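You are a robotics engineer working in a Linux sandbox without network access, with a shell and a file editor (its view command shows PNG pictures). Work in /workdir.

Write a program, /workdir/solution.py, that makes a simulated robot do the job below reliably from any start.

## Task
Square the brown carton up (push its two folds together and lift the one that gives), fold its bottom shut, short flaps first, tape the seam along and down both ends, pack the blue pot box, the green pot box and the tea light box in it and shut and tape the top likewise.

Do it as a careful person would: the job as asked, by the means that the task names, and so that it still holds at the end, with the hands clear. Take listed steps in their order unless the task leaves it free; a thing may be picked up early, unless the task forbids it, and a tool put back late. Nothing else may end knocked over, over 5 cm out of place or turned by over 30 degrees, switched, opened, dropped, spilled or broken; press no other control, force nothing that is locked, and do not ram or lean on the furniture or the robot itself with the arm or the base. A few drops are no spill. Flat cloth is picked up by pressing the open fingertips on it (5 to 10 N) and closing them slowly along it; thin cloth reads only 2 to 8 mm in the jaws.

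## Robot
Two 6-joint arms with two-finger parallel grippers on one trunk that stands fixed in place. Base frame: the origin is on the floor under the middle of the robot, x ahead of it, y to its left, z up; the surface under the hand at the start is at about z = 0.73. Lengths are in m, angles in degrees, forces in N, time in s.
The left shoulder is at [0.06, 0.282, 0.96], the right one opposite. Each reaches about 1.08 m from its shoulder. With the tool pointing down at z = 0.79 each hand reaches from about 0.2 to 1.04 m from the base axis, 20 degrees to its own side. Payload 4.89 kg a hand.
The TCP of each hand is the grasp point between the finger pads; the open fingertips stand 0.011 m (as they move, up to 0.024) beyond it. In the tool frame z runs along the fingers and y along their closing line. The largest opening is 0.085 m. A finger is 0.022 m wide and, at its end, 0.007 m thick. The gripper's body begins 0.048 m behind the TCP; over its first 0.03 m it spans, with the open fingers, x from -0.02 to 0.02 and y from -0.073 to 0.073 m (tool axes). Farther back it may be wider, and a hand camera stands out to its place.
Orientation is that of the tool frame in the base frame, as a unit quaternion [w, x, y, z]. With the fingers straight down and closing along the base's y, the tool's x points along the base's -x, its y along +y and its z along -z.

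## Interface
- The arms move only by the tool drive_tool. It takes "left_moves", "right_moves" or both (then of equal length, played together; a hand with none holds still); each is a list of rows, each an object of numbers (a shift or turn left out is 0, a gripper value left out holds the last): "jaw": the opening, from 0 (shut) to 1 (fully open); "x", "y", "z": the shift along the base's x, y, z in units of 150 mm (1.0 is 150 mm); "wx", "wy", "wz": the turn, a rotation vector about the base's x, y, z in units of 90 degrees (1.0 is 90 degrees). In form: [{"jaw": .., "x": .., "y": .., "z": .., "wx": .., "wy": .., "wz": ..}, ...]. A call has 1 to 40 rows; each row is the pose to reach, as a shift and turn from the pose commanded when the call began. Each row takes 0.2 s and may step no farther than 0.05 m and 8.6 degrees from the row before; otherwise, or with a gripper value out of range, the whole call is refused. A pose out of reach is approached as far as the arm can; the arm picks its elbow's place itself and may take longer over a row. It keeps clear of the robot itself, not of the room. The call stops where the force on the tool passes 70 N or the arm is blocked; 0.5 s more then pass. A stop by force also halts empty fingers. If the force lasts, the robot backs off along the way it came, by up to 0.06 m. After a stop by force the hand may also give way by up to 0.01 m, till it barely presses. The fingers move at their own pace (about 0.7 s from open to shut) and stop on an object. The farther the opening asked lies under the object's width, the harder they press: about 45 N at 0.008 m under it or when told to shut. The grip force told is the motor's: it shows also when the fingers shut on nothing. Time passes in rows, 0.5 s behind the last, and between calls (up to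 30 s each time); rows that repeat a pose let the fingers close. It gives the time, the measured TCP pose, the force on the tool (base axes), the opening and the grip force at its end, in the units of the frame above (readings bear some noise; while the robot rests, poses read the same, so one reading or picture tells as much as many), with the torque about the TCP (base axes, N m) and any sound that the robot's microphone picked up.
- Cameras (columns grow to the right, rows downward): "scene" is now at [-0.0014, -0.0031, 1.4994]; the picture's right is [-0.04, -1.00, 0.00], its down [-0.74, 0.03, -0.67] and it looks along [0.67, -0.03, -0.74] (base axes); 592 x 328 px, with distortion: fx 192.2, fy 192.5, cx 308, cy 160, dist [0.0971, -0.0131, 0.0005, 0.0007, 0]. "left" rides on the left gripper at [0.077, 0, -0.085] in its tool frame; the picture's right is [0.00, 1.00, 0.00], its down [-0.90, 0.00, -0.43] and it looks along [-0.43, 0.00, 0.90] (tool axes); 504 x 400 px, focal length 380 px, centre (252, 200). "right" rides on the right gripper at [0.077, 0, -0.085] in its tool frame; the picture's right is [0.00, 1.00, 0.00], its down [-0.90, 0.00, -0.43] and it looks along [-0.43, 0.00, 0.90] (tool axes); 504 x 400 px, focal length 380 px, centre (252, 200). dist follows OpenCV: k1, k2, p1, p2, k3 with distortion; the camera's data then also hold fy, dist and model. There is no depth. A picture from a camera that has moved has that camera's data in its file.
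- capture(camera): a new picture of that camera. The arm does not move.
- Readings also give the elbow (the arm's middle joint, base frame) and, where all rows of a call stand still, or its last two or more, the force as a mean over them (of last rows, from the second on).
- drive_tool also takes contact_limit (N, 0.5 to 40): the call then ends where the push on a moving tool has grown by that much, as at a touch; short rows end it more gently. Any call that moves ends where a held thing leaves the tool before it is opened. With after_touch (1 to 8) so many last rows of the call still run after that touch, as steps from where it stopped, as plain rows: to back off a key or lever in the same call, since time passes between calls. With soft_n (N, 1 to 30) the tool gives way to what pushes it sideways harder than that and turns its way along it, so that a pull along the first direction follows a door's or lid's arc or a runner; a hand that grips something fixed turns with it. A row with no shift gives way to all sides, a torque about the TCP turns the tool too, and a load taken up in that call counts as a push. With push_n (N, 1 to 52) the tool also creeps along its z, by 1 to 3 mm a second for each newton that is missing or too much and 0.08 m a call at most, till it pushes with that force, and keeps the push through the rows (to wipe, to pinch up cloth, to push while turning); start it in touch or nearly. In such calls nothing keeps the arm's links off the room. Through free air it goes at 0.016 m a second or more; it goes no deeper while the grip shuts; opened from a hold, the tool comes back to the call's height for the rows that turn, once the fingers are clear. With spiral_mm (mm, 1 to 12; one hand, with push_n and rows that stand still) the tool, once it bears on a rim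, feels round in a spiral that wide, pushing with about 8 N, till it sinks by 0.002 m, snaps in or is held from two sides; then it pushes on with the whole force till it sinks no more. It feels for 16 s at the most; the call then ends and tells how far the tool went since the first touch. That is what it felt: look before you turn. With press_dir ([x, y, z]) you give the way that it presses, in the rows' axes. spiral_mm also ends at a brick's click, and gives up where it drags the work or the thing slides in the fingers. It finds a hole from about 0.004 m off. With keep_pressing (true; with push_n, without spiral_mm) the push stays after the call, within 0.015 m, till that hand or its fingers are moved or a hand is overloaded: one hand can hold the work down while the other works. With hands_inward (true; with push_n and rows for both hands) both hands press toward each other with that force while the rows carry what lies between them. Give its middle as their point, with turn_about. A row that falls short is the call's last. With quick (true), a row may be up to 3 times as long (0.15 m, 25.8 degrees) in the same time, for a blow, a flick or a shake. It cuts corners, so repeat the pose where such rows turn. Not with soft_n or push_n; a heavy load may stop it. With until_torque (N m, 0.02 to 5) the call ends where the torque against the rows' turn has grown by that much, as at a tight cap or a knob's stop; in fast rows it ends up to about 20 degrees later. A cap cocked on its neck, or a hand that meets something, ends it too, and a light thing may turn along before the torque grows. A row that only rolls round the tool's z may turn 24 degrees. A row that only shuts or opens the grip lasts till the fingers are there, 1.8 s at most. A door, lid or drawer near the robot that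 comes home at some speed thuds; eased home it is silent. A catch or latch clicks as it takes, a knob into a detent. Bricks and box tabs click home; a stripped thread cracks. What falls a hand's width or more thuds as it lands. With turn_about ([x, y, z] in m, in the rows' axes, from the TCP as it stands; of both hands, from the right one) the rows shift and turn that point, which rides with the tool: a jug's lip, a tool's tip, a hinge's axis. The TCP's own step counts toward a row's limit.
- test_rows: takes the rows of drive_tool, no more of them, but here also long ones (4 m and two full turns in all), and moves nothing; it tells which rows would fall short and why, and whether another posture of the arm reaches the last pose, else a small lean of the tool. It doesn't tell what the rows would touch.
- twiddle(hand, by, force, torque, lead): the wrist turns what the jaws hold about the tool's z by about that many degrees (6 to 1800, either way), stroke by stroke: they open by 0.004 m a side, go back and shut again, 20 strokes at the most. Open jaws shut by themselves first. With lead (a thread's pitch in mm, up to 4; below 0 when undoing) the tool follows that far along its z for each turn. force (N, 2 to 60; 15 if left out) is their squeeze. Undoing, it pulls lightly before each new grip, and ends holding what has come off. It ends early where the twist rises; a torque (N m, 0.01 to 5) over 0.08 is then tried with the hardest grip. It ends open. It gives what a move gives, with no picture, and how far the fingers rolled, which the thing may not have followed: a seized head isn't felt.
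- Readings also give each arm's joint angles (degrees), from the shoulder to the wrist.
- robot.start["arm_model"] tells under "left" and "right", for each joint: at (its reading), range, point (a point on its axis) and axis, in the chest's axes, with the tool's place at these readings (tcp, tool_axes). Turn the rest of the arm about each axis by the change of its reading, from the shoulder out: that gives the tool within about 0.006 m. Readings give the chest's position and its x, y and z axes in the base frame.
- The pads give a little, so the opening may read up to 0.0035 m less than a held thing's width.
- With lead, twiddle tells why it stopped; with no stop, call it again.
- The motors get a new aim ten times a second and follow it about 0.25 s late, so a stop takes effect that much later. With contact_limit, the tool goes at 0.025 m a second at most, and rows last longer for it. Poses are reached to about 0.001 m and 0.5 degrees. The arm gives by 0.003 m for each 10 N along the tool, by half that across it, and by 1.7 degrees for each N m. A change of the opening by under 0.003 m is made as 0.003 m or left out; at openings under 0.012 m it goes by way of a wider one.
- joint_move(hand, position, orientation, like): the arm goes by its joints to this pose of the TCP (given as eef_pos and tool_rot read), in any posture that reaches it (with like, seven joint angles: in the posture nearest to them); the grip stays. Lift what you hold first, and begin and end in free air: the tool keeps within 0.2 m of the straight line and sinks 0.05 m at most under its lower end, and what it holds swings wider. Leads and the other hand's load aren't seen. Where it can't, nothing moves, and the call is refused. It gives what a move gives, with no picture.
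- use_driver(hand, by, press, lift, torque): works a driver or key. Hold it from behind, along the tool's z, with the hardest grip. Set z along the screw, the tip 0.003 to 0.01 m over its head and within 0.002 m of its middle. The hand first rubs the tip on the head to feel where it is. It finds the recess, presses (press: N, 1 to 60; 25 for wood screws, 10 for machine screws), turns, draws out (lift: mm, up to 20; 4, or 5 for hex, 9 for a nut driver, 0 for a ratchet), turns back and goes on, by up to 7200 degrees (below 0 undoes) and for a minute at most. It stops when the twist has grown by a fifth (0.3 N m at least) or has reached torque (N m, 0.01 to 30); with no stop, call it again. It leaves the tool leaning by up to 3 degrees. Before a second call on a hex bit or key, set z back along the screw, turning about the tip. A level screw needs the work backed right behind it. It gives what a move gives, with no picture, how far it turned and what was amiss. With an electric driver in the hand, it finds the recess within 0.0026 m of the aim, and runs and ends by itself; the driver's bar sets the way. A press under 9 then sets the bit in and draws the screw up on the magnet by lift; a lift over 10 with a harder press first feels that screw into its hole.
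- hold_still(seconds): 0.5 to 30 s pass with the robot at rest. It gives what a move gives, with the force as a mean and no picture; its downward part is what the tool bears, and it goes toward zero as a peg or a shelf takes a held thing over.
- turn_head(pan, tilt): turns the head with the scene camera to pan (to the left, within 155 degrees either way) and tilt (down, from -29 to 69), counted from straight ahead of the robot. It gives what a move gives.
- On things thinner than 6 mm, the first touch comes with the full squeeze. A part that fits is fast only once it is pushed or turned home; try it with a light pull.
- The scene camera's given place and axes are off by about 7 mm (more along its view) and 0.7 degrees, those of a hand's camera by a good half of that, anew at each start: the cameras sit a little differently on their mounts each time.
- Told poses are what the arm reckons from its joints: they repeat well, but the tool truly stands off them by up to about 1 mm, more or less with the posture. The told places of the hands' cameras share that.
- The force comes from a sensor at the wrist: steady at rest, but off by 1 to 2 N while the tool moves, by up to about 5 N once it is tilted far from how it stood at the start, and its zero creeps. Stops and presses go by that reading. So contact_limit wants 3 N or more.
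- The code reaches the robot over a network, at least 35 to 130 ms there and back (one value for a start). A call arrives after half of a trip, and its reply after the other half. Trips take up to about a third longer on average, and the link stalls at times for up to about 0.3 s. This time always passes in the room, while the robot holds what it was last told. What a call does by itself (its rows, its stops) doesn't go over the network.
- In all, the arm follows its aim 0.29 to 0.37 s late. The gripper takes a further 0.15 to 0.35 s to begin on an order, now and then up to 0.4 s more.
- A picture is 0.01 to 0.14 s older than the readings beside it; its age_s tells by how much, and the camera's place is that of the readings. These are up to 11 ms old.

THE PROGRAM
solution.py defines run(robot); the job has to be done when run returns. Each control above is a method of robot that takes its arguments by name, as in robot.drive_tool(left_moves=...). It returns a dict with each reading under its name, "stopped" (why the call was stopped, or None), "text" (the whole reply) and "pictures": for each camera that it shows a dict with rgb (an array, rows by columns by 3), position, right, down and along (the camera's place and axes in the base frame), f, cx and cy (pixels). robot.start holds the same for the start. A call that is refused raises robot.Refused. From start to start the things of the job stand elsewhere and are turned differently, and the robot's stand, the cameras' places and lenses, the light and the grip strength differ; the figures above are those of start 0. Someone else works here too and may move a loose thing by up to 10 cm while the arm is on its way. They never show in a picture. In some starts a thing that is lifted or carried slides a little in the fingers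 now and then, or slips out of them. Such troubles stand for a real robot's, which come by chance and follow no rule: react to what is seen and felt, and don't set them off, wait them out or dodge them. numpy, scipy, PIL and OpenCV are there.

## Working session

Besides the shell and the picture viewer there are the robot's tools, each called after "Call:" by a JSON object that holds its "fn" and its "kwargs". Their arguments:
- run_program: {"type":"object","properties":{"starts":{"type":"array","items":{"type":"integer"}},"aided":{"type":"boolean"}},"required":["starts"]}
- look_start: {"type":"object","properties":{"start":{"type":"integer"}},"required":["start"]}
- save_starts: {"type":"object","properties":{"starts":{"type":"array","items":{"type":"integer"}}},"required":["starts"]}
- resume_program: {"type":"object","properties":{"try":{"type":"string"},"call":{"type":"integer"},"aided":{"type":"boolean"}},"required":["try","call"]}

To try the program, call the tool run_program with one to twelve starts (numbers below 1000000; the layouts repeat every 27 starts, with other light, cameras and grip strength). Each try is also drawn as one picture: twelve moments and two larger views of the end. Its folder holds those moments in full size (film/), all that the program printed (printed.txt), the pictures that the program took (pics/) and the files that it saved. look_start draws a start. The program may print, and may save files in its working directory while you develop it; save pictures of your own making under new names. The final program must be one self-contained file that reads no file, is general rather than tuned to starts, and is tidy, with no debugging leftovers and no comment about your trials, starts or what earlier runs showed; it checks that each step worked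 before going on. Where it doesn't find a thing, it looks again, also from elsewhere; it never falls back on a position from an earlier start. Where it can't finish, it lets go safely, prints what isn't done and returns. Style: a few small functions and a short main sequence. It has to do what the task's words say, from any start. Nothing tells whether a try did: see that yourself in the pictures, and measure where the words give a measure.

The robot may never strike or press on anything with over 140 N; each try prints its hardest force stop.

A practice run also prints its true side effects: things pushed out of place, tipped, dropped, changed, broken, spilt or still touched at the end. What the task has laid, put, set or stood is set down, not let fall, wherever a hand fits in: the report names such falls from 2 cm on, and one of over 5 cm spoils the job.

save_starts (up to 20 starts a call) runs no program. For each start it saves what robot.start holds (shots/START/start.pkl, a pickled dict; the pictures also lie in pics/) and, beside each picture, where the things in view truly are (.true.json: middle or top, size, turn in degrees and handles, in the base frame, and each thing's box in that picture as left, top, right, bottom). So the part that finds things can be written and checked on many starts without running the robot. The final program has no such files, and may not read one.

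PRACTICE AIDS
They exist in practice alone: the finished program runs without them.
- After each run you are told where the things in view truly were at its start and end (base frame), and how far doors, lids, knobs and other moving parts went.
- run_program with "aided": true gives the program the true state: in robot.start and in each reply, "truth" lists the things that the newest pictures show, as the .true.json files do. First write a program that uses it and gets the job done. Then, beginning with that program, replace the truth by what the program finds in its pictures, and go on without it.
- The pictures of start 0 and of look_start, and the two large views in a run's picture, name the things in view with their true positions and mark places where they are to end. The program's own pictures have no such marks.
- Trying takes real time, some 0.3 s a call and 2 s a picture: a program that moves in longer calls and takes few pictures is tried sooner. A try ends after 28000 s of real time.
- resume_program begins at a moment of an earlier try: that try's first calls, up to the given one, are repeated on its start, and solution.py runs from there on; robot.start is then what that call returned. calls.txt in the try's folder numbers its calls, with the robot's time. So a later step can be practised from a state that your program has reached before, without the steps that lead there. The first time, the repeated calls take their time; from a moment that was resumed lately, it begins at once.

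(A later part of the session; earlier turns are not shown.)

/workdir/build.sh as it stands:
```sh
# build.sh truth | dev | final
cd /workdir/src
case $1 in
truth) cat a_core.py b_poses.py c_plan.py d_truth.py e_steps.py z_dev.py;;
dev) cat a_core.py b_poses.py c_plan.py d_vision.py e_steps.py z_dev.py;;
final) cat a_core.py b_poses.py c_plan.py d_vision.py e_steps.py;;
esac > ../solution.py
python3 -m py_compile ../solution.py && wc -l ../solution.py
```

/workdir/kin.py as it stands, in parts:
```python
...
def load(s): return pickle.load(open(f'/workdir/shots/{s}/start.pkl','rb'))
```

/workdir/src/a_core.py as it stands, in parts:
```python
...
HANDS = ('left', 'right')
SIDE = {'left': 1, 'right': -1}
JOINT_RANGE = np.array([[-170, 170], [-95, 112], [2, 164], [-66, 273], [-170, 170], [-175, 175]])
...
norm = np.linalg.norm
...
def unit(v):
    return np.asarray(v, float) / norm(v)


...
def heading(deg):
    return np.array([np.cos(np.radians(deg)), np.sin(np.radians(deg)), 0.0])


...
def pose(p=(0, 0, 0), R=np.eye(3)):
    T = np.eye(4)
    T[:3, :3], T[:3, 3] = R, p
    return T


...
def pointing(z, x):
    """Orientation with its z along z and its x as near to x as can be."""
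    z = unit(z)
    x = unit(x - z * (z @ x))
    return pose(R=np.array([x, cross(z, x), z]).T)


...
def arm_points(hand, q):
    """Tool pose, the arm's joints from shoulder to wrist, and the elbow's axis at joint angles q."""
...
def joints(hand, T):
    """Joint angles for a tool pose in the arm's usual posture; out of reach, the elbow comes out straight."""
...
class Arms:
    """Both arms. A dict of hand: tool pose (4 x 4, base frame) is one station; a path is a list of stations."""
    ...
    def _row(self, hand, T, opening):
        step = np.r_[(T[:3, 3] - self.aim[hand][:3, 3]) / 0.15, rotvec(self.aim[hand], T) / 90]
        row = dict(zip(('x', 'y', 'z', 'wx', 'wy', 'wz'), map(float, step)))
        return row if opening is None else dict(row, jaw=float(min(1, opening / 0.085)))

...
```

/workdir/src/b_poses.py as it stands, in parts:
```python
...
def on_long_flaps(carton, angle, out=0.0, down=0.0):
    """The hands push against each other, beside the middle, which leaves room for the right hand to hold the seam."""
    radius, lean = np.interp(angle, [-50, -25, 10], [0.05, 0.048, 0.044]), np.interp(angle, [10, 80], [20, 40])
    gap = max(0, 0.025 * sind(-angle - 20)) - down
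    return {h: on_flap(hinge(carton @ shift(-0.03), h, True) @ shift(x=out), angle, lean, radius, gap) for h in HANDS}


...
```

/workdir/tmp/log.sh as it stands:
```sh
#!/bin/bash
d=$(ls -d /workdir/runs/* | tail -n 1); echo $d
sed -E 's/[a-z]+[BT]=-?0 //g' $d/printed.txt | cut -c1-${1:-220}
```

View /workdir/runs/037_start4/film.png

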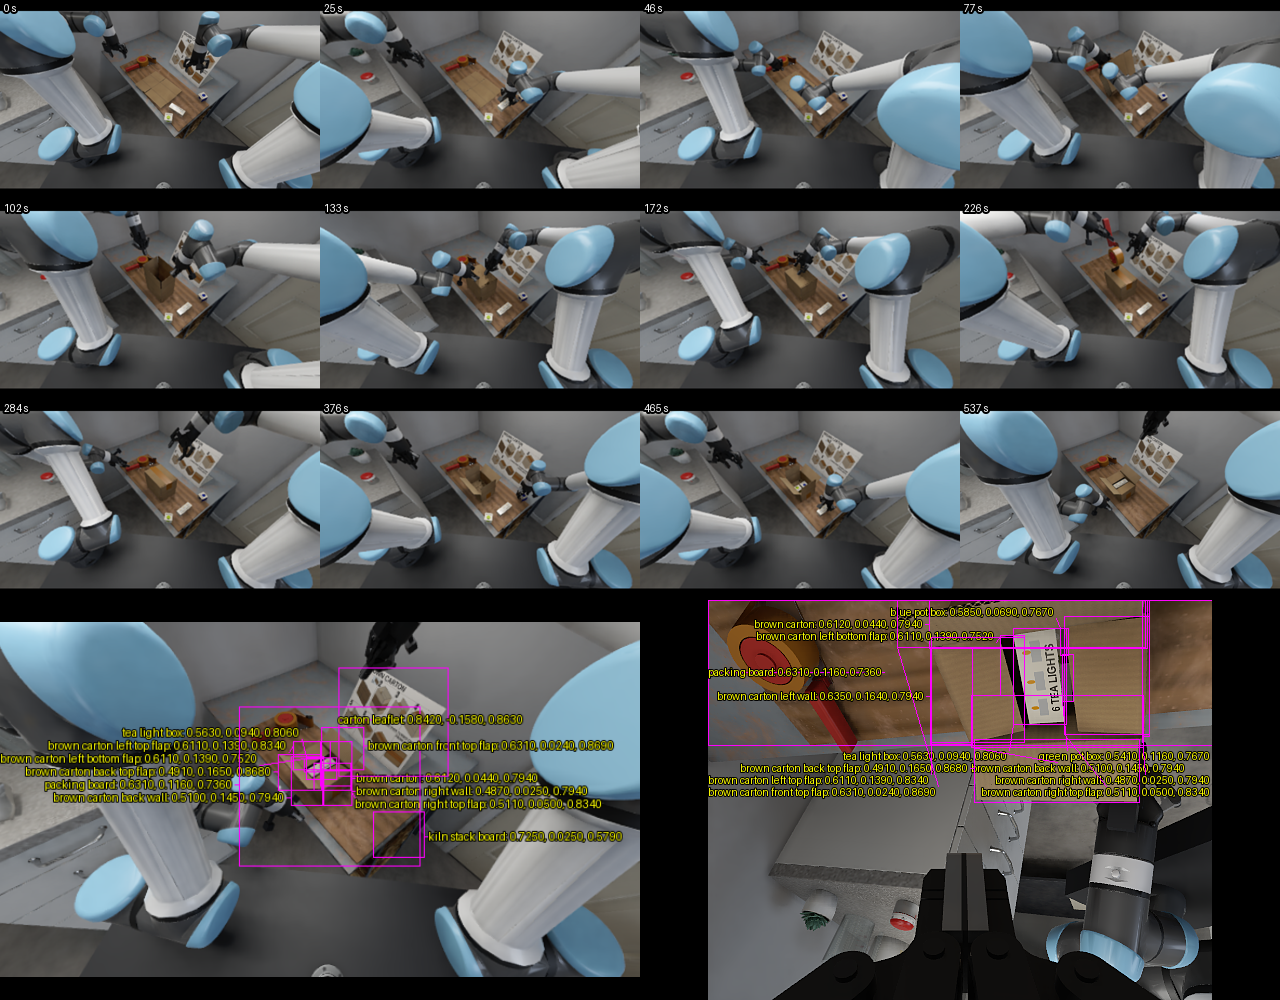

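```bash
cd /workdir && bash tmp/log.sh 300 | cut -c1-250 | sed -n 141,230p; cat src/d_truth.py; cat src/z_dev.py; cat tmp/resume.py
```

```text
195 t379 pack_boxes>pack>pick>wait x6 R p[ 0.505 -0.244  0.787] F[0.1 0.1 1.9] w0.0532 g9  
196 t381 pack_boxes>pack>pick x6 R p[ 0.505 -0.244  0.868] F[ 0.5 -0.1 -0.6] w0.0532 g9  
197 t384 pack_boxes>pack>place>travel x13 R p[0.584 0.07  0.985] F[-0.1  0.3 -0.5] w0.0532 g9  
198 pack_boxes>pack>place>held right  bbf=90.5 btf=-49.9 bw=92.7 fbf=90.5 ftf=-48.8 lbf=97.4 ltf=1.2 lw=87.3 rbf=98.5 rtf=1.0 rw=87.3
  held blue pot box {'name': 'blue pot box', 'centre': [0.585, 0.069, 0.96], 'size': [0.054, 0.054, 0.042], 'yaw': 133.0, 'tilt': 0, 'foot_top_z': [0.939, 0.981]} expected centre [0.584 0.07  0.96 ]
199 t392 pack_boxes>pack>place x14 R p[0.585 0.07  0.8  ] F[0.1 0.  0.3] w0.0532 g9  
200 t394 pack_boxes>pack>place>feel x3 R p[0.584 0.07  0.8  ] F[0.2 0.2 0.4] w0.0532 g9  
201 t395 pack_boxes>pack>place>feel x3 R p[0.585 0.07  0.797] F[-0.3  0.4 -0.1] w0.0532 g8  
202 t396 pack_boxes>pack>place>feel x3 R p[0.585 0.07  0.796] F[0.  0.1 0.2] w0.0532 g9  
203 t398 pack_boxes>pack>place>feel x3 R p[0.584 0.07  0.794] F[-0.2 -0.3  0.3] w0.0532 g9  
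204 t399 pack_boxes>pack>place>feel x3 R p[0.585 0.07  0.792] F[0.2 0.3 0.4] w0.0532 g9  
205 t400 pack_boxes>pack>place>feel x3 R p[0.585 0.07  0.791] F[-0.1 -0.9  4.1] w0.0536 g9  
206 t403 pack_boxes>pack>place x5 R p[0.585 0.07  0.791] F[-0.2  0.1  0.5] w0.0608 g0  
207 t404 pack_boxes>pack>place x4 R p[0.585 0.07  0.822] F[0.3 0.4 0. ] w0.0608 g0  
208 t406 pack_boxes>pack>place x7 R p[0.584 0.07  0.976] F[-0.5  0.2  0.3] w0.0608 g0  
209 t410 pack_boxes>pack>pick>rest>travel x17 R p[ 0.45 -0.45  1.05] F[0.  0.7 0.8] w0.0608 g0  
210 t415 pack_boxes>pack>pick>approach>travel x19 L p[0.302 0.008 0.867] F[0.5 0.6 0. ] w0.0764 g0  
211 pack_boxes>pack>pick>approach>find left  bbf=90.5 btf=-49.9 bw=92.7 fbf=90.5 ftf=-48.8 lbf=97.4 ltf=1.2 rbf=98.5 rtf=0.9 rw=87.3
  find green pot box off [0.0 0.0 0.0 mm -0.0 deg]
212 t416 pack_boxes>pack>pick x3 L p[0.302 0.007 0.822] F[0.  0.5 0.4] w0.0764 g0  
213 t418 pack_boxes>pack>pick x3 L p[0.302 0.008 0.788] F[-0.2  0.3  0.3] w0.0764 g0  
214 t421 pack_boxes>pack>pick>wait x6 L p[0.302 0.008 0.788] F[-0.1  0.4  0.2] w0.0532 g8  
215 t422 pack_boxes>pack>pick x6 L p[0.302 0.008 0.868] F[ 0.1  0.4 -0.7] w0.0532 g9  
216 t430 pack_boxes>pack>place>travel x33 L p[0.541 0.116 0.985] F[ 0.3  0.2 -0.6] w0.0532 g9  
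217 pack_boxes>pack>place>held left  bbf=90.5 btf=-49.9 bw=92.7 fbf=90.5 ftf=-48.8 lbf=97.3 ltf=1.2 lw=87.3 rbf=98.5 rtf=0.9 rw=87.3
  held green pot box {'name': 'green pot box', 'centre': [0.54, 0.116, 0.961], 'size': [0.054, 0.054, 0.042], 'yaw': -47.0, 'tilt': 0, 'foot_top_z': [0.939, 0.982]} expected centre [0.541 0.116 0.96 ]
218 t438 pack_boxes>pack>place x14 L p[0.541 0.116 0.8  ] F[-0.1  0.4 -0.2] w0.0532 g8  
219 t440 pack_boxes>pack>place>feel x3 L p[0.541 0.116 0.8  ] F[-0.3  0.4 -0.2] w0.0532 g9  
220 t441 pack_boxes>pack>place>feel x3 L p[0.541 0.116 0.798] F[ 0.1  0.8 -0.4] w0.0532 g8  
221 t442 pack_boxes>pack>place>feel x3 L p[0.541 0.116 0.795] F[ 0.3  0.4 -0.3] w0.0532 g9  
222 t443 pack_boxes>pack>place>feel x3 L p[0.541 0.116 0.794] F[ 0.2  0.5 -0.6] w0.0532 g9  
223 t445 pack_boxes>pack>place>feel x3 L p[0.541 0.116 0.792] F[ 0.   0.1 -0.5] w0.0532 g9  
224 t446 pack_boxes>pack>place>feel x3 L p[0.541 0.116 0.792] F[-1.3  1.   3.4] w0.0536 g8  
225 t448 pack_boxes>pack>place x5 L p[0.541 0.116 0.791] F[0.8 0.  0.2] w0.0608 g0  
226 t450 pack_boxes>pack>place x4 L p[0.541 0.116 0.822] F[ 0.1  0.8 -0.2] w0.0608 g0  
227 t452 pack_boxes>pack>place x7 L p[0.541 0.116 0.975] F[ 0.4  0.5 -0.4] w0.0608 g0  
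228 t456 pack_boxes>pack>pick>rest>travel x17 L p[0.45 0.45 1.05] F[0.2 0.4 0. ] w0.0608 g0  
229 t459 pack_boxes>pack>pick>approach>travel x12 R p[ 0.39  -0.111  0.862] F[ 0.2 -0.2  0.6] w0.0640 g0  
230 pack_boxes>pack>pick>approach>find right  bbf=90.5 btf=-49.9 bw=92.7 fbf=90.5 lbf=97.3 ltf=1.2 lw=87.3 rbf=98.5 rtf=0.9 rw=87.3
  find tea light box off [-0.6 0.2 0.0 mm 1.0 deg]
231 t461 pack_boxes>pack>pick x4 R p[ 0.391 -0.111  0.817] F[0.2 0.3 0.7] w0.0640 g0  
232 t463 pack_boxes>pack>pick x3 R p[ 0.391 -0.111  0.782] F[0.  0.  0.6] w0.0640 g0  
233 t465 pack_boxes>pack>pick>wait x6 R p[ 0.391 -0.111  0.782] F[ 0.  -0.1  0.4] w0.0416 g10  
234 t467 pack_boxes>pack>pick x6 R p[ 0.39  -0.112  0.862] F[ 0.   0.  -0.8] w0.0416 g9  
235 t470 pack_boxes>pack>place>travel x12 R p[0.571 0.085 0.979] F[-0.1 -0.7  0. ] w0.0416 g9  
236 pack_boxes>pack>place>held right  bbf=90.5 btf=-49.9 bw=92.7 fbf=90.5 ftf=-48.8 lbf=97.3 ltf=1.2 lw=87.3 rbf=98.5 rtf=0.9 rw=87.3
  held tea light box {'name': 'tea light box', 'centre': [0.563, 0.094, 0.957], 'size': [0.12, 0.042, 0.036], 'yaw': -47.0, 'tilt': 0, 'foot_top_z': [0.938, 0.975]} expected centre [0.563 0.093 0.957]
237 t477 pack_boxes>pack>place x11 R p[0.571 0.085 0.836] F[-0.1  0.3  0.1] w0.0416 g9  
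238 t478 pack_boxes>pack>place>feel x3 R p[0.571 0.085 0.836] F[-0.3  0.5  0.1] w0.0416 g9  
239 t480 pack_boxes>pack>place>feel x3 R p[0.572 0.085 0.834] F[-0.4  0.3  0. ] w0.0416 g9  
240 t481 pack_boxes>pack>place>feel x3 R p[0.572 0.085 0.832] F[-0.1  0.3 -0.7] w0.0416 g9  
241 t482 pack_boxes>pack>place>feel x3 R p[0.571 0.085 0.83 ] F[ 0.1 -0.5 -0.7] w0.0416 g10  
242 t484 pack_boxes>pack>place>feel x3 R p[0.571 0.085 0.828] F[ 0.4 -0.6  2.5] w0.0416 g9  
243 t485 pack_boxes>pack>place>feel x3 R p[0.571 0.085 0.828] F[ 0.6 -0.5  4.6] w0.0416 g9  
244 t486 pack_boxes>pack>place x5 R p[0.571 0.085 0.828] F[0.2 0.  1.1] w0.0492 g0  
245 t488 pack_boxes>pack>place x4 R p[0.572 0.085 0.858] F[-0.3 -0.4  0.3] w0.0492 g0  
246 t490 pack_boxes>pack>place x5 R p[0.571 0.084 0.969] F[-0.1 -0.1  0.4] w0.0492 g0  
247 t494 fold_short_flaps>approach>travel x19 L p[0.671 0.194 0.959] F[0.9 1.1 0.6] w0.0000 g13 R p[ 0.455 -0.007  0.96 ] F[-0.9  0.1 -0.2] w0.0000 g20  
248 fold_short_flaps>approach>find left  btf=-49.9 bw=92.7 fbf=90.5 ftf=-48.8 lbf=97.3 ltf=1.2 lw=87.3 rbf=98.5 rtf=0.9 rw=87.3
249 fold_short_flaps>approach>find right  bbf=90.5 btf=-49.9 bw=92.7 fbf=90.5 ftf=-48.8 lbf=97.3 ltf=1.2 lw=87.3 rtf=0.9 rw=87.3
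  find open carton spread off [-0.4 2.5 0.0 mm 0.2 deg]
250 t503 fold_short_flaps x29 L p[0.612 0.143 0.828] F[-1.5 -1.1  3.4] w0.0000 g14 R p[0.509 0.046 0.829] F[1.8 2.3 3.8] w0.0000 g14  
251 t505 fold_short_flaps>feel x3 L p[0.614 0.145 0.827] F[-2.3 -0.3  3. ] w0.0000 g14 R p[0.507 0.045 0.827] F[3.  1.7 3.8] w0.0000 g14  
252 t506 fold_short_flaps>feel x3 L p[0.617 0.147 0.824] F[-1.8 -1.9  2.3] w0.0000 g14 R p[0.504 0.042 0.825] F[0.8 2.3 2.9] w0.0000 g14  
253 t507 fold_short_flaps>feel x3 L p[0.619 0.15  0.823] F[-2.  -1.6  1.4] w0.0000 g15 R p[0.502 0.04  0.824] F[2.9 1.7 1.8] w0.0000 g14  
254 t508 fold_short_flaps>feel x3 L p[0.621 0.152 0.821] F[-2.4 -0.4  1.5] w0.0000 g14 R p[0.5   0.038 0.822] F[2.6 2.5 2.1] w0.0000 g14  
255 t510 fold_short_flaps>feel x3 L p[0.622 0.152 0.821] F[-6.3 -5.5  4.1] w0.0000 g14 R p[0.499 0.038 0.822] F[6.9 5.8 3.1] w0.0000 g14  
256 t513 fold_short_flaps x14 L p[0.61  0.141 0.962] F[0.  0.8 0.1] w0.0000 g13 R p[0.512 0.05  0.963] F[-2.  -0.3 -0.6] w0.0000 g19  
257 t518 fold_long_flaps>approach>travel x27 L p[0.27  0.251 0.798] F[0.8 0.8 0.2] w0.0000 g13 R p[ 0.735 -0.138  1.159] F[-1.4  0.4 -1. ] w0.0000 g19  
258 fold_long_flaps>approach>find left  bbf=90.5 btf=-49.9 bw=92.7 fbf=90.4 ftf=-48.8 lbf=97.3 ltf=100.9 lw=87.3 rtf=100.8 rw=87.3
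259 fold_long_flaps>approach>find right  bbf=90.5 btf=-49.9 bw=92.7 fbf=90.4 ftf=-48.8 lbf=97.3 ltf=100.9 lw=87.3 rtf=100.8 rw=87.3
  find half-shut carton spread off [0.2 -0.2 0.0 mm 0.2 deg]
260 t525 fold_long_flaps x18 L p[0.363 0.151 0.792] F[0.8 0.2 0.9] w0.0000 g13 R p[ 0.642 -0.037  1.153] F[-1.   0.6 -0.5] w0.0000 g19  
261 t527 fold_long_flaps>feel x3 L p[0.363 0.151 0.792] F[0.5 0.2 0.8] w0.0000 g14  
262 t528 fold_long_flaps>feel x3 L p[0.363 0.151 0.789] F[ 0.9 -0.1  0.7] w0.0000 g13  
263 t529 fold_long_flaps>feel x3 L p[0.363 0.151 0.786] F[0.9 0.1 1. ] w0.0000 g13  
264 t531 fold_long_flaps>feel x3 L p[0.363 0.151 0.784] F[0.9 0.  0.6] w0.0000 g13  
265 t532 fold_long_flaps>feel x3 L p[0.363 0.151 0.781] F[0.9 0.1 1. ] w0.0000 g13  
266 t533 fold_long_flaps>feel x3 L p[0.363 0.151 0.778] F[0.6 0.  0.7] w0.0000 g13  
267 t534 fold_long_flaps>feel x3 L p[0.363 0.151 0.774] F[1.  0.3 1.2] w0.0000 g13  
268 t536 fold_long_flaps>feel x3 L p[0.363 0.151 0.772] F[0.3 0.2 1.1] w0.0000 g13  
269 t537 fold_long_flaps>feel x3 L p[0.363 0.151 0.768] F[ 0.9 -0.2  0.7] w0.0000 g14  
Traceback (most recent call last):
  File "solution.py", line 1112, in run
    plain_run(logged)
    ~~~~~~~~~^^^^^^^^
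  File "solution.py", line 1125, in plain_run
    job.fold_long_flaps(); job.take_gun(); job.run_tape(); job.return_gun(); job.turn_over(); job.pack_boxes(); job.shut_and_tape(); job.rest(*HANDS)
                                                                                                                ~~~~~~~~~~~~~~~~~^^
  File "solution.py", line 955, in shut_and_tape


# ---------------------------------------------------------------- DEV: eyes from the truth
class TruthEyes:
    def __init__(self, robot):
        self.robot, self.known = robot, {}
        self.take(robot.start)

    def take(self, reply):
        t = reply.get('truth') or []
        now = {x['name']: x for x in (t['things'] if isinstance(t, dict) else t)}
        self.known.update(now)
        return now

    def snap(self, cameras):
        now = {}
        for c in cameras:
            now.update(self.take(self.robot.capture(camera=c)))
        return now

    def bench(self):
        K = self.known
        on = lambda t, z=0.742, more=0: pose([*t['centre'][:2], z]) @ turn(Z, t['yaw'] + more)
        if 'packing board' in K:
            board = on(K['packing board'], more=180)
        else:
            board = on(K['red tape gun']) @ turn(Z, 95) @ shift(-0.3)
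        leaf = on(K['carton leaflet'], 0.863, 180) if 'carton leaflet' in K else board @ shift(0, -0.3, 0.121)
        return Bench(board, leaf)

    def glance(self):
        b = self.bench()
        return Bench(b.board, b.board @ shift(0, -0.3, 0.121))

    def survey(self):
        self.snap(['left', 'right', 'scene'])
        b, K = self.bench(), self.known
        b.gun = true_frame('tape gun', K, None)
        b.boxes = {n: true_frame(n, K, None) for n in BOXES}
        return b, true_frame('flat carton', K, None), 1

    def find(self, shape, guess, hands):
        now = self.snap(hands)
        found = true_frame(shape, now, guess)
        if found is None:
            now.update(self.snap(['scene']))
            found = true_frame(shape, now, guess)
        print('  find', shape, 'off', None if found is None else off(guess, found))
        return guess if found is None else found

    def held(self, shape, hand, grip):
        now = self.snap([hand])
        tool = tool_of(self.robot.last, hand)
        if shape in BOXES and shape in now:
            t = now[shape]
            print('  held', shape, t, 'expected centre', apply(tool @ inv(grip), (0, 0, BOXES[shape][2] / 2)).round(4))
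        elif 'red tape gun' in now:
            print('  held', now['red tape gun'], 'expected centre', apply(tool @ inv(grip), (0, 0, GUN_AXIS)).round(4),
                  'handle', apply(tool @ inv(grip), (-0.093, -0.018, GUN_AXIS)).round(4))
        return grip


Eyes = TruthEyes


# ---------------------------------------------------------------- DEV: logging
import pickle, traceback, sys
np.set_printoptions(precision=3, suppress=True, linewidth=220)


def off(A, B):
    D = inv(A) @ B
    return '[%.1f %.1f %.1f mm %.1f deg]' % (*(D[:3, 3] * 1000), azimuth(D[:3, 0]))


def tool_of(r, hand):
    return pose(r[hand + '_eef_pos'], Rotation.from_quat(np.roll(r[hand + '_tool_rot'], -1)).as_matrix())


def nearest_yaw(T, guess, period):
    if guess is None:
        return T
    d = azimuth(T[:3, 0]) - azimuth(guess[:3, 0])
    return T @ turn(Z, wrap(d, period) - d)


def true_frame(shape, K, guess):
    if shape in BOXES:
        t = K.get(shape)
        return t and nearest_yaw(pose(np.array(t['centre']) - [0, 0, BOXES[shape][2] / 2]) @ turn(Z, t['yaw']), guess, 180 if 'tea' in shape else 90)
    if shape == 'tape gun':
        t = K.get('red tape gun')
        return t and pose([*t['centre'][:2], t['centre'][2] - GUN_AXIS]) @ turn(Z, t['yaw'])
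    if shape == 'flat carton':
        t = K.get('brown carton inside')
        return t and pose([*t['top'][:2], 0.742]) @ turn(Z, t['yaw']) @ shift(0.07, 0.045) @ turn(Z, 180)
    c = lambda n: np.array(K[n]['centre']) if n in K else None
    f, b, l, r = (c('brown carton' + n) for n in ('', ' back wall', ' left wall', ' right wall'))
    pairs = [(p, q) for p, q in ((f, b), (l, r)) if p is not None and q is not None]
    if not pairs:
        return None
    mid = np.mean([p + q for p, q in pairs], axis=0) / 2
    g = azimuth(guess[:3, 0])
    yaws = [wrap(azimuth(p - q) + (90 if p is f else 0) - g, 180) for p, q in pairs]
    return pose([*mid[:2], guess[2, 3]]) @ turn(Z, g + yaws[-1])


def carton_state(K):
    return ' '.join('%s=%s' % (''.join(w[0] for w in n.split()[2:]), t['now']) for n, t in sorted(K.items()) if 'carton' in n and 'now' in t)


class Logged:
    def __init__(self, robot):
        self.r, self.start, self.Refused, self.n, self.last, self.shots = robot, robot.start, robot.Refused, globals().get('FIRST', 0), robot.start, []

    def __getattr__(self, name):
        def call(**kw):
            st = [f.name for f in traceback.extract_stack()]
            tag = '>'.join(x for x in st[st.index('run') + 2:-1] if x not in ('glide', 'slide', 'swing', 'shut_and_tape', '<lambda>', 'snap', 'call', 'step'))
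            out = getattr(self.r, name)(**kw)
            self.n += 1
            if name == 'capture':
                t = out.get('truth') or []
                K = {x['name']: x for x in (t['things'] if isinstance(t, dict) else t)}
                print('%3d %s %s  %s' % (self.n, tag, kw['camera'], carton_state(K)))
                fr, ctx = sys._getframe(), {}
                while fr:
                    if fr.f_code.co_name in ('find', 'held'):
                        ctx = {k: fr.f_locals.get(k) for k in ('shape', 'guess', 'grip')}
                    fr = fr.f_back
                self.shots.append(dict(ctx, n=self.n, tag=tag, camera=kw['camera'], pic=out['pictures'][kw['camera']], truth=K,
                                       reading={k: v for k, v in self.last.items() if k not in ('pictures', 'truth', 'arm_model')}))
                return out
            self.last = out
            hands = [h for h in HANDS if h + '_moves' in kw] or HANDS
            heard = [l for l in out['text'].splitlines() if 'heard' in l]
            print('%3d t%.0f %s x%d %s %s %s' % (self.n, out['time_s'], tag, len(kw.get(hands[0] + '_moves', [])), ' '.join(
                '%s p%s F%s w%.4f g%.0f' % (h[0].upper(), np.array(out[h + '_eef_pos']), np.round(out[h + '_force'], 1), out[h + '_grip_width'], out[h + '_grip_force'])
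                for h in hands), 'STOP ' + out['stopped'] if out['stopped'] else '', ' '.join(heard)))
            return out
        return call


plain_run, STATES = run, []


def recorded(name):
    plain = getattr(Job, name)

    def step(job, *args):
        state = {k: v for k, v in vars(job).items() if k not in ('arms', 'eyes')}
        eyes = {k: v for k, v in vars(job.eyes).items() if k not in ('robot', 'arms')}
        state = dict(state, bench=job.bench and vars(job.bench), opening=vars(state['opening']) if state.get('opening') else None)
        STATES.append((job.arms.robot.n, name, args, pickle.dumps((state, eyes, job.arms.aim))))
        return plain(job, *args)
    setattr(Job, name, step)


for _name in ('make_room', 'square_up', 'fold_short_flaps', 'fold_long_flaps', 'take_gun', 'run_tape', 'return_gun', 'turn_over',
              'spread_long_flaps', 'pack'):
    recorded(_name)


def restored(robot, blob):
    state, eyes, aim = pickle.loads(blob)
    job = Job(robot)
    vars(job).update(state)
    vars(job.eyes).update(eyes)
    job.bench = Bench(None, None)
    vars(job.bench).update(state['bench'])
    job.opening = state['opening'] and Opening(**state['opening'])
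    return job


def run(robot):
    logged = Logged(robot)
    try:
        plain_run(logged)
    except Exception:
        print(traceback.format_exc())
        for c in ('scene', 'left', 'right'):
            logged.capture(camera=c)
    pickle.dump(logged.shots, open('shots.pkl', 'wb'))
    pickle.dump(STATES, open('states.pkl', 'wb'))
"""resume.py truth|dev RUN method occurrence < code   (code runs with job, arms, robot)"""
import sys,glob,pickle,subprocess,base64,textwrap
mode,run,name,k=sys.argv[1:5]; d=glob.glob('/workdir/runs/%03d_*'%int(run))[0]
S=pickle.load(open(d+'/states.pkl','rb')); n,_,args,blob=[s for s in S if s[1]==name][int(k)]
calls=[l.split() for l in open(d+'/calls.txt')]
while calls[n-1][3]=='capture': n-=1
subprocess.run(['bash','/workdir/build.sh',mode])
open('/workdir/solution.py','a').write('\n\nimport base64\nFIRST=%d\ndef plain_run(robot):\n    job=restored(robot,base64.b64decode(%r)); arms=job.arms\n'%(n,base64.b64encode(blob))+textwrap.indent(sys.stdin.read(),'    '))
print('try',d.split('/')[-1],'call',n)
```

```bash
cd /workdir && ls runs/037_start4; sed -n 254,262p runs/037_start4/calls.txt | cut -c1-600; cat > tmp/t9.py <<'EOF'
import pickle,sys
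exec(''.join(open('/workdir/src/%s.py'%n).read() for n in ('a_core','b_poses','c_plan')))
np.set_printoptions(precision=3,suppress=True,linewidth=200)
S=pickle.load(open('runs/037_start4/states.pkl','rb'))
for n,name,args,blob in S: print(n,name,args)
st,ey,aim=pickle.loads(S[-1][3])
print(st['carton'])
for h,T in on_long_flaps(st['carton'],-50,0.045).items(): print(h,T,joints(h,T))
sh=pickle.load(open('runs/037_start4/shots.pkl','rb'))
for s in sh:
    if s['n'] in (248,258,270): print(s['n'],{k:v for k,v in s['reading'].items()})
EOF
python3 tmp/t9.py
```

```text
calls.txt
film
film.png
pics
printed.txt
shots.pkl
solution.py
states.pkl
254 508.5 s drive_tool
255 509.8 s drive_tool
256 513.3 s drive_tool
257 517.7 s drive_tool
258 517.8 s capture
259 517.8 s capture
260 525.4 s drive_tool
261 526.7 s drive_tool
262 528.0 s drive_tool
65 fold_long_flaps ()
83 take_gun ()
90 run_tape ()
135 return_gun ()
145 turn_over ()
184 spread_long_flaps ()
189 pack ('blue pot box',)
208 pack ('green pot box',)
227 pack ('tea light box',)
246 fold_short_flaps ()
256 fold_long_flaps ()
[[ 0.731 -0.682  0.     0.561]
 [ 0.682  0.731  0.     0.095]
 [ 0.     0.     1.     0.849]
 [ 0.     0.     0.     1.   ]]
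left [[-0.641  0.731  0.233  0.417]
 [ 0.687  0.682 -0.25   0.204]
 [-0.342  0.    -0.94   0.881]
 [ 0.     0.     0.     1.   ]] [  4.123  -4.913 145.069 155.092  76.546 -41.093]
right [[ 0.641 -0.731 -0.233  0.66 ]
 [-0.687 -0.682  0.25  -0.056]
 [-0.342  0.    -0.94   0.881]
 [ 0.     0.     0.     1.   ]] [  14.181   37.664   78.184  105.893   72.565 -120.36 ]
248 {'stopped': None, 'text': "time_s: 494.2\nleft_eef_pos: [0.6707, 0.1935, 0.9588]\nleft_tool_rot: [0.061, 0.917, 0.36, -0.161]\nleft_force: [0.9, 1.1, 0.6]\nleft_wrist_torque: [-0.15, 0.06, 0.03]\nleft_grip_width: 0.0\nleft_grip_force: 12.8\nleft_joint angles: [3.1, 29.5, 0.0, 78.2, 93.5, 76.0, -135.7]\nleft_elbow: [0.2689, 0.4019, 1.3301]\nright_eef_pos: [0.4545, -0.007, 0.9595]\nright_tool_rot: [0.162, -0.361, 0.916, 0.063]\nright_force: [-0.9, 0.1, -0.2]\nright_wrist_torque: [-0.03, -0.11, 0.0]\nright_grip_width: 0.0\nright_grip_force: 20.0\nright_joint angles: [31.0, 7.7, 0.0, 117.9, 145.3, 86.0, -11.3]\nright_elbow: [0.1049, -0.385, 1.3811]\nleft joints allow a turn about the tool's z of: [40.0, -310.0]\nright joints allow a turn about the tool's z of: [180.0, -160.0]\nchest position: [0.0002, -0.0001, 0.9601]\nchest axes: [[1.0, -0.0001, -0.0001], [0.0001, 1.0, 0.0001], [0.0001, -0.0001, 1.0]]\nhead pan, tilt: [4.6, 55.8]", 'time_s': 494.2, 'left_eef_pos': [0.6707, 0.1935, 0.9588], 'left_tool_rot': [0.061, 0.917, 0.36, -0.161], 'left_force': [0.9, 1.1, 0.6], 'left_wrist_torque': [-0.15, 0.06, 0.03], 'left_grip_width': 0.0, 'left_grip_force': 12.8, 'left_joint angles': [3.1, 29.5, 0.0, 78.2, 93.5, 76.0, -135.7], 'left_elbow': [0.2689, 0.4019, 1.3301], 'right_eef_pos': [0.4545, -0.007, 0.9595], 'right_tool_rot': [0.162, -0.361, 0.916, 0.063], 'right_force': [-0.9, 0.1, -0.2], 'right_wrist_torque': [-0.03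, -0.11, 0.0], 'right_grip_width': 0.0, 'right_grip_force': 20.0, 'right_joint angles': [31.0, 7.7, 0.0, 117.9, 145.3, 86.0, -11.3], 'right_elbow': [0.1049, -0.385, 1.3811], "left joints allow a turn about the tool's z of": [40.0, -310.0], "right joints allow a turn about the tool's z of": [180.0, -160.0], 'chest position': [0.0002, -0.0001, 0.9601], 'chest axes': [[1.0, -0.0001, -0.0001], [0.0001, 1.0, 0.0001], [0.0001, -0.0001, 1.0]], 'head pan, tilt': [4.6, 55.8]}
258 {'stopped': None, 'text': "time_s: 517.7\nleft_eef_pos: [0.2703, 0.2509, 0.7983]\nleft_tool_rot: [-0.004, 0.324, 0.944, -0.063]\nleft_force: [0.8, 0.8, 0.2]\nleft_wrist_torque: [-0.14, 0.1, -0.01]\nleft_grip_width: 0.0\nleft_grip_force: 12.9\nleft_joint angles: [1.7, -10.5, 0.0, 159.2, 146.0, 83.2, -36.4]\nleft_elbow: [-0.018, 0.4149, 1.378]\nleft hand out of reach, approached as far as the arm can: row 18 (row 18: the arm would meet the robot's body; short by 0.007 m and 1.0 degrees)\nright_eef_pos: [0.7349, -0.1375, 1.1586]\nright_tool_rot: [-0.173, 0.866, -0.468, 0.007]\nright_force: [-1.4, 0.4, -1.0]\nright_wrist_torque: [-0.03, -0.22, -0.02]\nright_grip_width: 0.0\nright_grip_force: 19.3\nright_joint angles: [6.9, 22.6, 0.0, 65.6, 100.8, 74.3, -114.5]\nright_elbow: [0.222, -0.3931, 1.3519]\nleft joints allow a turn about the tool's z of: [130.0, -210.0]\nright joints allow a turn about the tool's z of: [290.0, -60.0]\nchest position: [0.0001, 0.0, 0.9601]\nchest axes: [[1.0, -0.0001, -0.0001], [0.0001, 1.0, 0.0], [0.0001, 0.0, 1.0]]\nhead pan, tilt: [4.6, 55.8]", 'time_s': 517.7, 'left_eef_pos': [0.2703, 0.2509, 0.7983], 'left_tool_rot': [-0.004, 0.324, 0.944, -0.063], 'left_force': [0.8, 0.8, 0.2], 'left_wrist_torque': [-0.14, 0.1, -0.01], 'left_grip_width': 0.0, 'left_grip_force': 12.9, 'left_joint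 angles': [1.7, -10.5, 0.0, 159.2, 146.0, 83.2, -36.4], 'left_elbow': [-0.018, 0.4149, 1.378], 'left hand out of reach, approached as far as the arm can': "row 18 (row 18: the arm would meet the robot's body; short by 0.007 m and 1.0 degrees)", 'right_eef_pos': [0.7349, -0.1375, 1.1586], 'right_tool_rot': [-0.173, 0.866, -0.468, 0.007], 'right_force': [-1.4, 0.4, -1.0], 'right_wrist_torque': [-0.03, -0.22, -0.02], 'right_grip_width': 0.0, 'right_grip_force': 19.3, 'right_joint angles': [6.9, 22.6, 0.0, 65.6, 100.8, 74.3, -114.5], 'right_elbow': [0.222, -0.3931, 1.3519], "left joints allow a turn about the tool's z of": [130.0, -210.0], "right joints allow a turn about the tool's z of": [290.0, -60.0], 'chest position': [0.0001, 0.0, 0.9601], 'chest axes': [[1.0, -0.0001, -0.0001], [0.0001, 1.0, 0.0], [0.0001, 0.0, 1.0]], 'head pan, tilt': [4.6, 55.8]}
270 {'stopped': None, 'text': "time_s: 537.0\nleft_eef_pos: [0.3633, 0.1512, 0.7685]\nleft_tool_rot: [0.144, 0.327, 0.923, -0.143]\nleft_force: [0.9, -0.2, 0.7]\nleft_mean force: [0.92, -0.12, 0.56]\nleft_wrist_torque: [0.05, 0.12, -0.06]\nleft_grip_width: 0.0\nleft_grip_force: 13.5\nleft_joint angles: [10.0, 21.3, 0.0, 153.2, 188.7, 71.2, -26.6]\nleft_elbow: [0.2111, 0.3861, 1.356]\nright_eef_pos: [0.6415, -0.0375, 1.1529]\nright_tool_rot: [-0.226, 0.833, -0.482, -0.151]\nright_force: [-0.7, 0.6, -0.3]\nright_mean force: [-0.61, 0.51, -0.39]\nright_wrist_torque: [-0.05, -0.1, 0.04]\nright_grip_width: 0.0\nright_grip_force: 19.7\nright_joint angles: [11.5, 18.9, 0.0, 72.7, 96.3, 58.8, -107.1]\nright_elbow: [0.1939, -0.3859, 1.3621]\nleft joints allow a turn about the tool's z of: [140.0, -200.0]\nchest position: [0.0001, 0.0, 0.9601]\nchest axes: [[1.0, 0.0, 0.0], [0.0, 1.0, 0.0], [0.0, 0.0, 1.0]]\nhead pan, tilt: [4.6, 55.8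]", 'time_s': 537.0, 'left_eef_pos': [0.3633, 0.1512, 0.7685], 'left_tool_rot': [0.144, 0.327, 0.923, -0.143], 'left_force': [0.9, -0.2, 0.7], 'left_mean force': [0.92, -0.12, 0.56], 'left_wrist_torque': [0.05, 0.12, -0.06], 'left_grip_width': 0.0, 'left_grip_force': 13.5, 'left_joint angles': [10.0, 21.3, 0.0, 153.2, 188.7, 71.2, -26.6], 'left_elbow': [0.2111, 0.3861, 1.356], 'right_eef_pos': [0.6415, -0.0375, 1.1529], 'right_tool_rot': [-0.226, 0.833, -0.482, -0.151], 'right_force': [-0.7, 0.6, -0.3], 'right_mean force': [-0.61, 0.51, -0.39], 'right_wrist_torque': [-0.05, -0.1, 0.04], 'right_grip_width': 0.0, 'right_grip_force': 19.7, 'right_joint angles': [11.5, 18.9, 0.0, 72.7, 96.3, 58.8, -107.1], 'right_elbow': [0.1939, -0.3859, 1.3621], "left joints allow a turn about the tool's z of": [140.0, -200.0], 'chest position': [0.0001, 0.0, 0.9601], 'chest axes': [[1.0, 0.0, 0.0], [0.0, 1.0, 0.0], [0.0, 0.0, 1.0]], 'head pan, tilt': [4.6, 55.8]}
```

```bash
cd /workdir
cat src/a_core.py src/b_poses.py > solution.py && cat >> solution.py <<'EOF'
import pickle
def run(robot):
    arms=Arms(robot); rng=np.random.default_rng(1); out=[]
    np.set_printoptions(precision=3,suppress=True)
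    for i in range(260):
        hand=HANDS[i%2]; s=SIDE[hand]
        q0=joints(hand,arms.aim[hand])
        while True:
            p=np.array([rng.uniform(0.05,0.3),s*rng.uniform(-0.15,0.6),rng.uniform(0.78,1.25)])
            z=unit(-Z+rng.normal(0,0.35,3)*[1,1,0])
            T=pose(p)@pointing(z,heading(rng.uniform(0,360)))
            q=joints(hand,T)
            if norm(arm_points(hand,q)[0]-T)<1e-3 and (q>JOINT_RANGE[:,0]+2).all() and (q<JOINT_RANGE[:,1]-1).all() and 20<q[4]<160: break
        ts=np.linspace(0,1,41)[1:]
        qs=[q0+(q-q0)*t**0.7 for t in ts]
        rows=[arms._row(hand,arm_points(hand,x)[0],None) for x in qs]
        try:
            r=robot.test_rows(**{hand+'_moves':rows})
        except robot.Refused as e:
            print('refused',e); continue
        out.append((hand,np.array(qs),r['text']))
        if i<12: print(hand,p,q,r['text'])
    pickle.dump((out,{h:joints(h,arms.aim[h]) for h in HANDS}),open('probe.pkl','wb'))
EOF
```

```text
(no output)
```

Call:
{"fn": "run_program", "kwargs": {"starts": [4], "aided": true}}

```text
start 4: the program ran to its end; ended at 13 s after 260 calls; force stops 0; side effects: none; picture: runs/038_start4/film.png
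truly, at the start (base frame, m): brown carton middle [0.624, 0.172, 0.744], turned -131.0 degrees; blue pot box middle [0.505, -0.244, 0.763], turned -149.0 degrees; brown carton inside top [0.59, 0.202, 0.815], turned -131.0 degrees; green pot box middle [0.302, 0.008, 0.763], turned 87.0 degrees; tea light box middle [0.371, -0.048, 0.76], turned 59.0 degrees; brown carton right top flap middle [0.575, -0.01, 0.746], turned to -0.0 degrees (shut 90.0, open 0.0); brown carton back top flap middle [0.597, 0.01, 0.753], turned to 0.0 degrees (shut 90.0, open 0.0); brown carton left bottom flap middle [0.581, 0.249, 0.75], turned to 0.0 degrees (shut 90.0, open 0.0); brown carton right wall middle [0.512, 0.044, 0.746], turned to 2.0 degrees (shut 90.0, open 0.0); brown carton front bottom flap middle [0.559, 0.229, 0.744], turned to 0.0 degrees (shut 90.0, open 0.0); brown carton back wall middle [0.532, 0.067, 0.753], turned to 178.0 degrees (shut 90.0, open 0.0); brown carton left wall middle [0.644, 0.195, 0.75], turned to 2.0 degrees (shut 90.0, open 0.0); red tape gun middle [0.843, 0.333, 0.771], turned -50.0 degrees; carton leaflet middle [0.842, -0.158, 0.863], turned -138.0 degrees; brown carton left top flap middle [0.706, 0.141, 0.75], turned to 0.0 degrees (shut 90.0, open 0.0); brown carton back bottom flap middle [0.467, 0.123, 0.753], turned to 0.0 degrees (shut 90.0, open 0.0)
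truly, at the end (base frame, m): brown carton middle [0.624, 0.172, 0.744], turned -131.0 degrees; blue pot box middle [0.505, -0.244, 0.763], turned -149.0 degrees; brown carton inside top [0.59, 0.202, 0.815], turned -131.0 degrees; green pot box middle [0.302, 0.008, 0.763], turned 87.0 degrees; tea light box middle [0.371, -0.048, 0.76], turned 59.0 degrees; brown carton right top flap middle [0.575, -0.01, 0.746], turned to -0.0 degrees (shut 90.0, open 0.0); brown carton back top flap middle [0.597, 0.01, 0.753], turned to 0.0 degrees (shut 90.0, open 0.0); brown carton left bottom flap middle [0.581, 0.249, 0.75], turned to 0.0 degrees (shut 90.0, open 0.0); brown carton right wall middle [0.512, 0.044, 0.746], turned to 2.0 degrees (shut 90.0, open 0.0); brown carton front bottom flap middle [0.559, 0.229, 0.744], turned to 0.0 degrees (shut 90.0, open 0.0); brown carton back wall middle [0.532, 0.067, 0.753], turned to 178.0 degrees (shut 90.0, open 0.0); brown carton left wall middle [0.644, 0.195, 0.75], turned to 2.0 degrees (shut 90.0, open 0.0); red tape gun middle [0.843, 0.333, 0.771], turned -50.0 degrees; carton leaflet middle [0.842, -0.158, 0.863], turned -138.0 degrees; brown carton left top flap middle [0.706, 0.141, 0.75], turned to 0.0 degrees (shut 90.0, open 0.0); brown carton back bottom flap middle [0.467, 0.123, 0.753], turned to 0.0 degrees (shut 90.0, open 0.0)
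truly, parts that move: brown carton right top flap turns from 90 (shut) to 0 (open) degrees: -0 at the start, -0 to -0 on the way, -0 at the end; brown carton back top flap turns from 90 (shut) to 0 (open) degrees: 0 at the start, 0 to 0 on the way, 0 at the end; brown carton left bottom flap turns from 90 (shut) to 0 (open) degrees: 0 at the start, 0 to 0 on the way, 0 at the end; brown carton right wall turns from 90 (shut) to 0 (open) degrees: 2 at the start, 2 to 2 on the way, 2 at the end; brown carton front bottom flap turns from 90 (shut) to 0 (open) degrees: 0 at the start, 0 to 0 on the way, 0 at the end; brown carton back wall turns from 90 (shut) to 0 (open) degrees: 178 at the start, 178 to 178 on the way, 178 at the end; brown carton left wall turns from 90 (shut) to 0 (open) degrees: 2 at the start, 2 to 2 on the way, 2 at the end; brown carton left top flap turns from 90 (shut) to 0 (open) degrees: 0 at the start, 0 to 0 on the way, 0 at the end
left [0.178 0.563 0.848] [-55.346 -26.259 162.253 136.07  119.047  59.355] left hand would fall short: row 38, 39, 40 (row 38: the arm would meet the robot's body; short by 0.009 m and 2.0 degrees; no clear posture reaches the last pose from here; it does with the tool turned by [-13.0, 4.0, 7.0] degrees about the base axes)
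right [ 0.126 -0.19   0.843] [ 47.274 -14.115 147.804 118.553  96.088 -42.834] every row is in reach
left [0.12  0.214 1.241] [ -9.058 -33.776  99.993  20.062  70.772 -89.544] every row is in reach
right [0.279 0.12  1.028] [ 44.963  18.986  84.235  83.082  67.138 -81.997] every row is in reach
left [0.198 0.045 1.175] [ 50.093 -13.757  96.661  80.173  89.717 -76.67 ] every row is in reach
right [ 0.255 -0.362  1.15 ] [-30.965 -35.726 110.019  53.621  86.134 117.798] every row is in reach
left [0.264 0.496 1.192] [-43.363 -25.57   99.909  52.875 101.582  13.9  ] every row is in reach
right [ 0.23  -0.477  0.912] [-56.899 -45.189 148.968  94.786  95.183 136.369] right hand would fall short: row 37, 38, 39, 40 (row 37: the arm would meet the robot's body; short by 0.004 m and 187.0 degrees; another posture of the arm reaches the last pose)
left [0.088 0.212 1.201] [ 43.001 -29.922  99.941  48.857  89.947 104.449] every row is in reach
right [ 0.28  -0.47   1.196] [-52.27  -30.976 101.24   53.034  87.668  52.512] every row is in reach
left [ 0.258 -0.103  1.168] [ 51.091  10.212  73.966  76.182  80.19  119.754] every row is in reach
right [ 0.145 -0.394  1.087] [-85.869 -63.977 123.729  42.138 101.088 165.162] right hand would fall short: row 26 (row 26: the arm would meet the robot's body; short by 0.006 m and 225.0 degrees; another posture of the arm reaches the last pose)
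```

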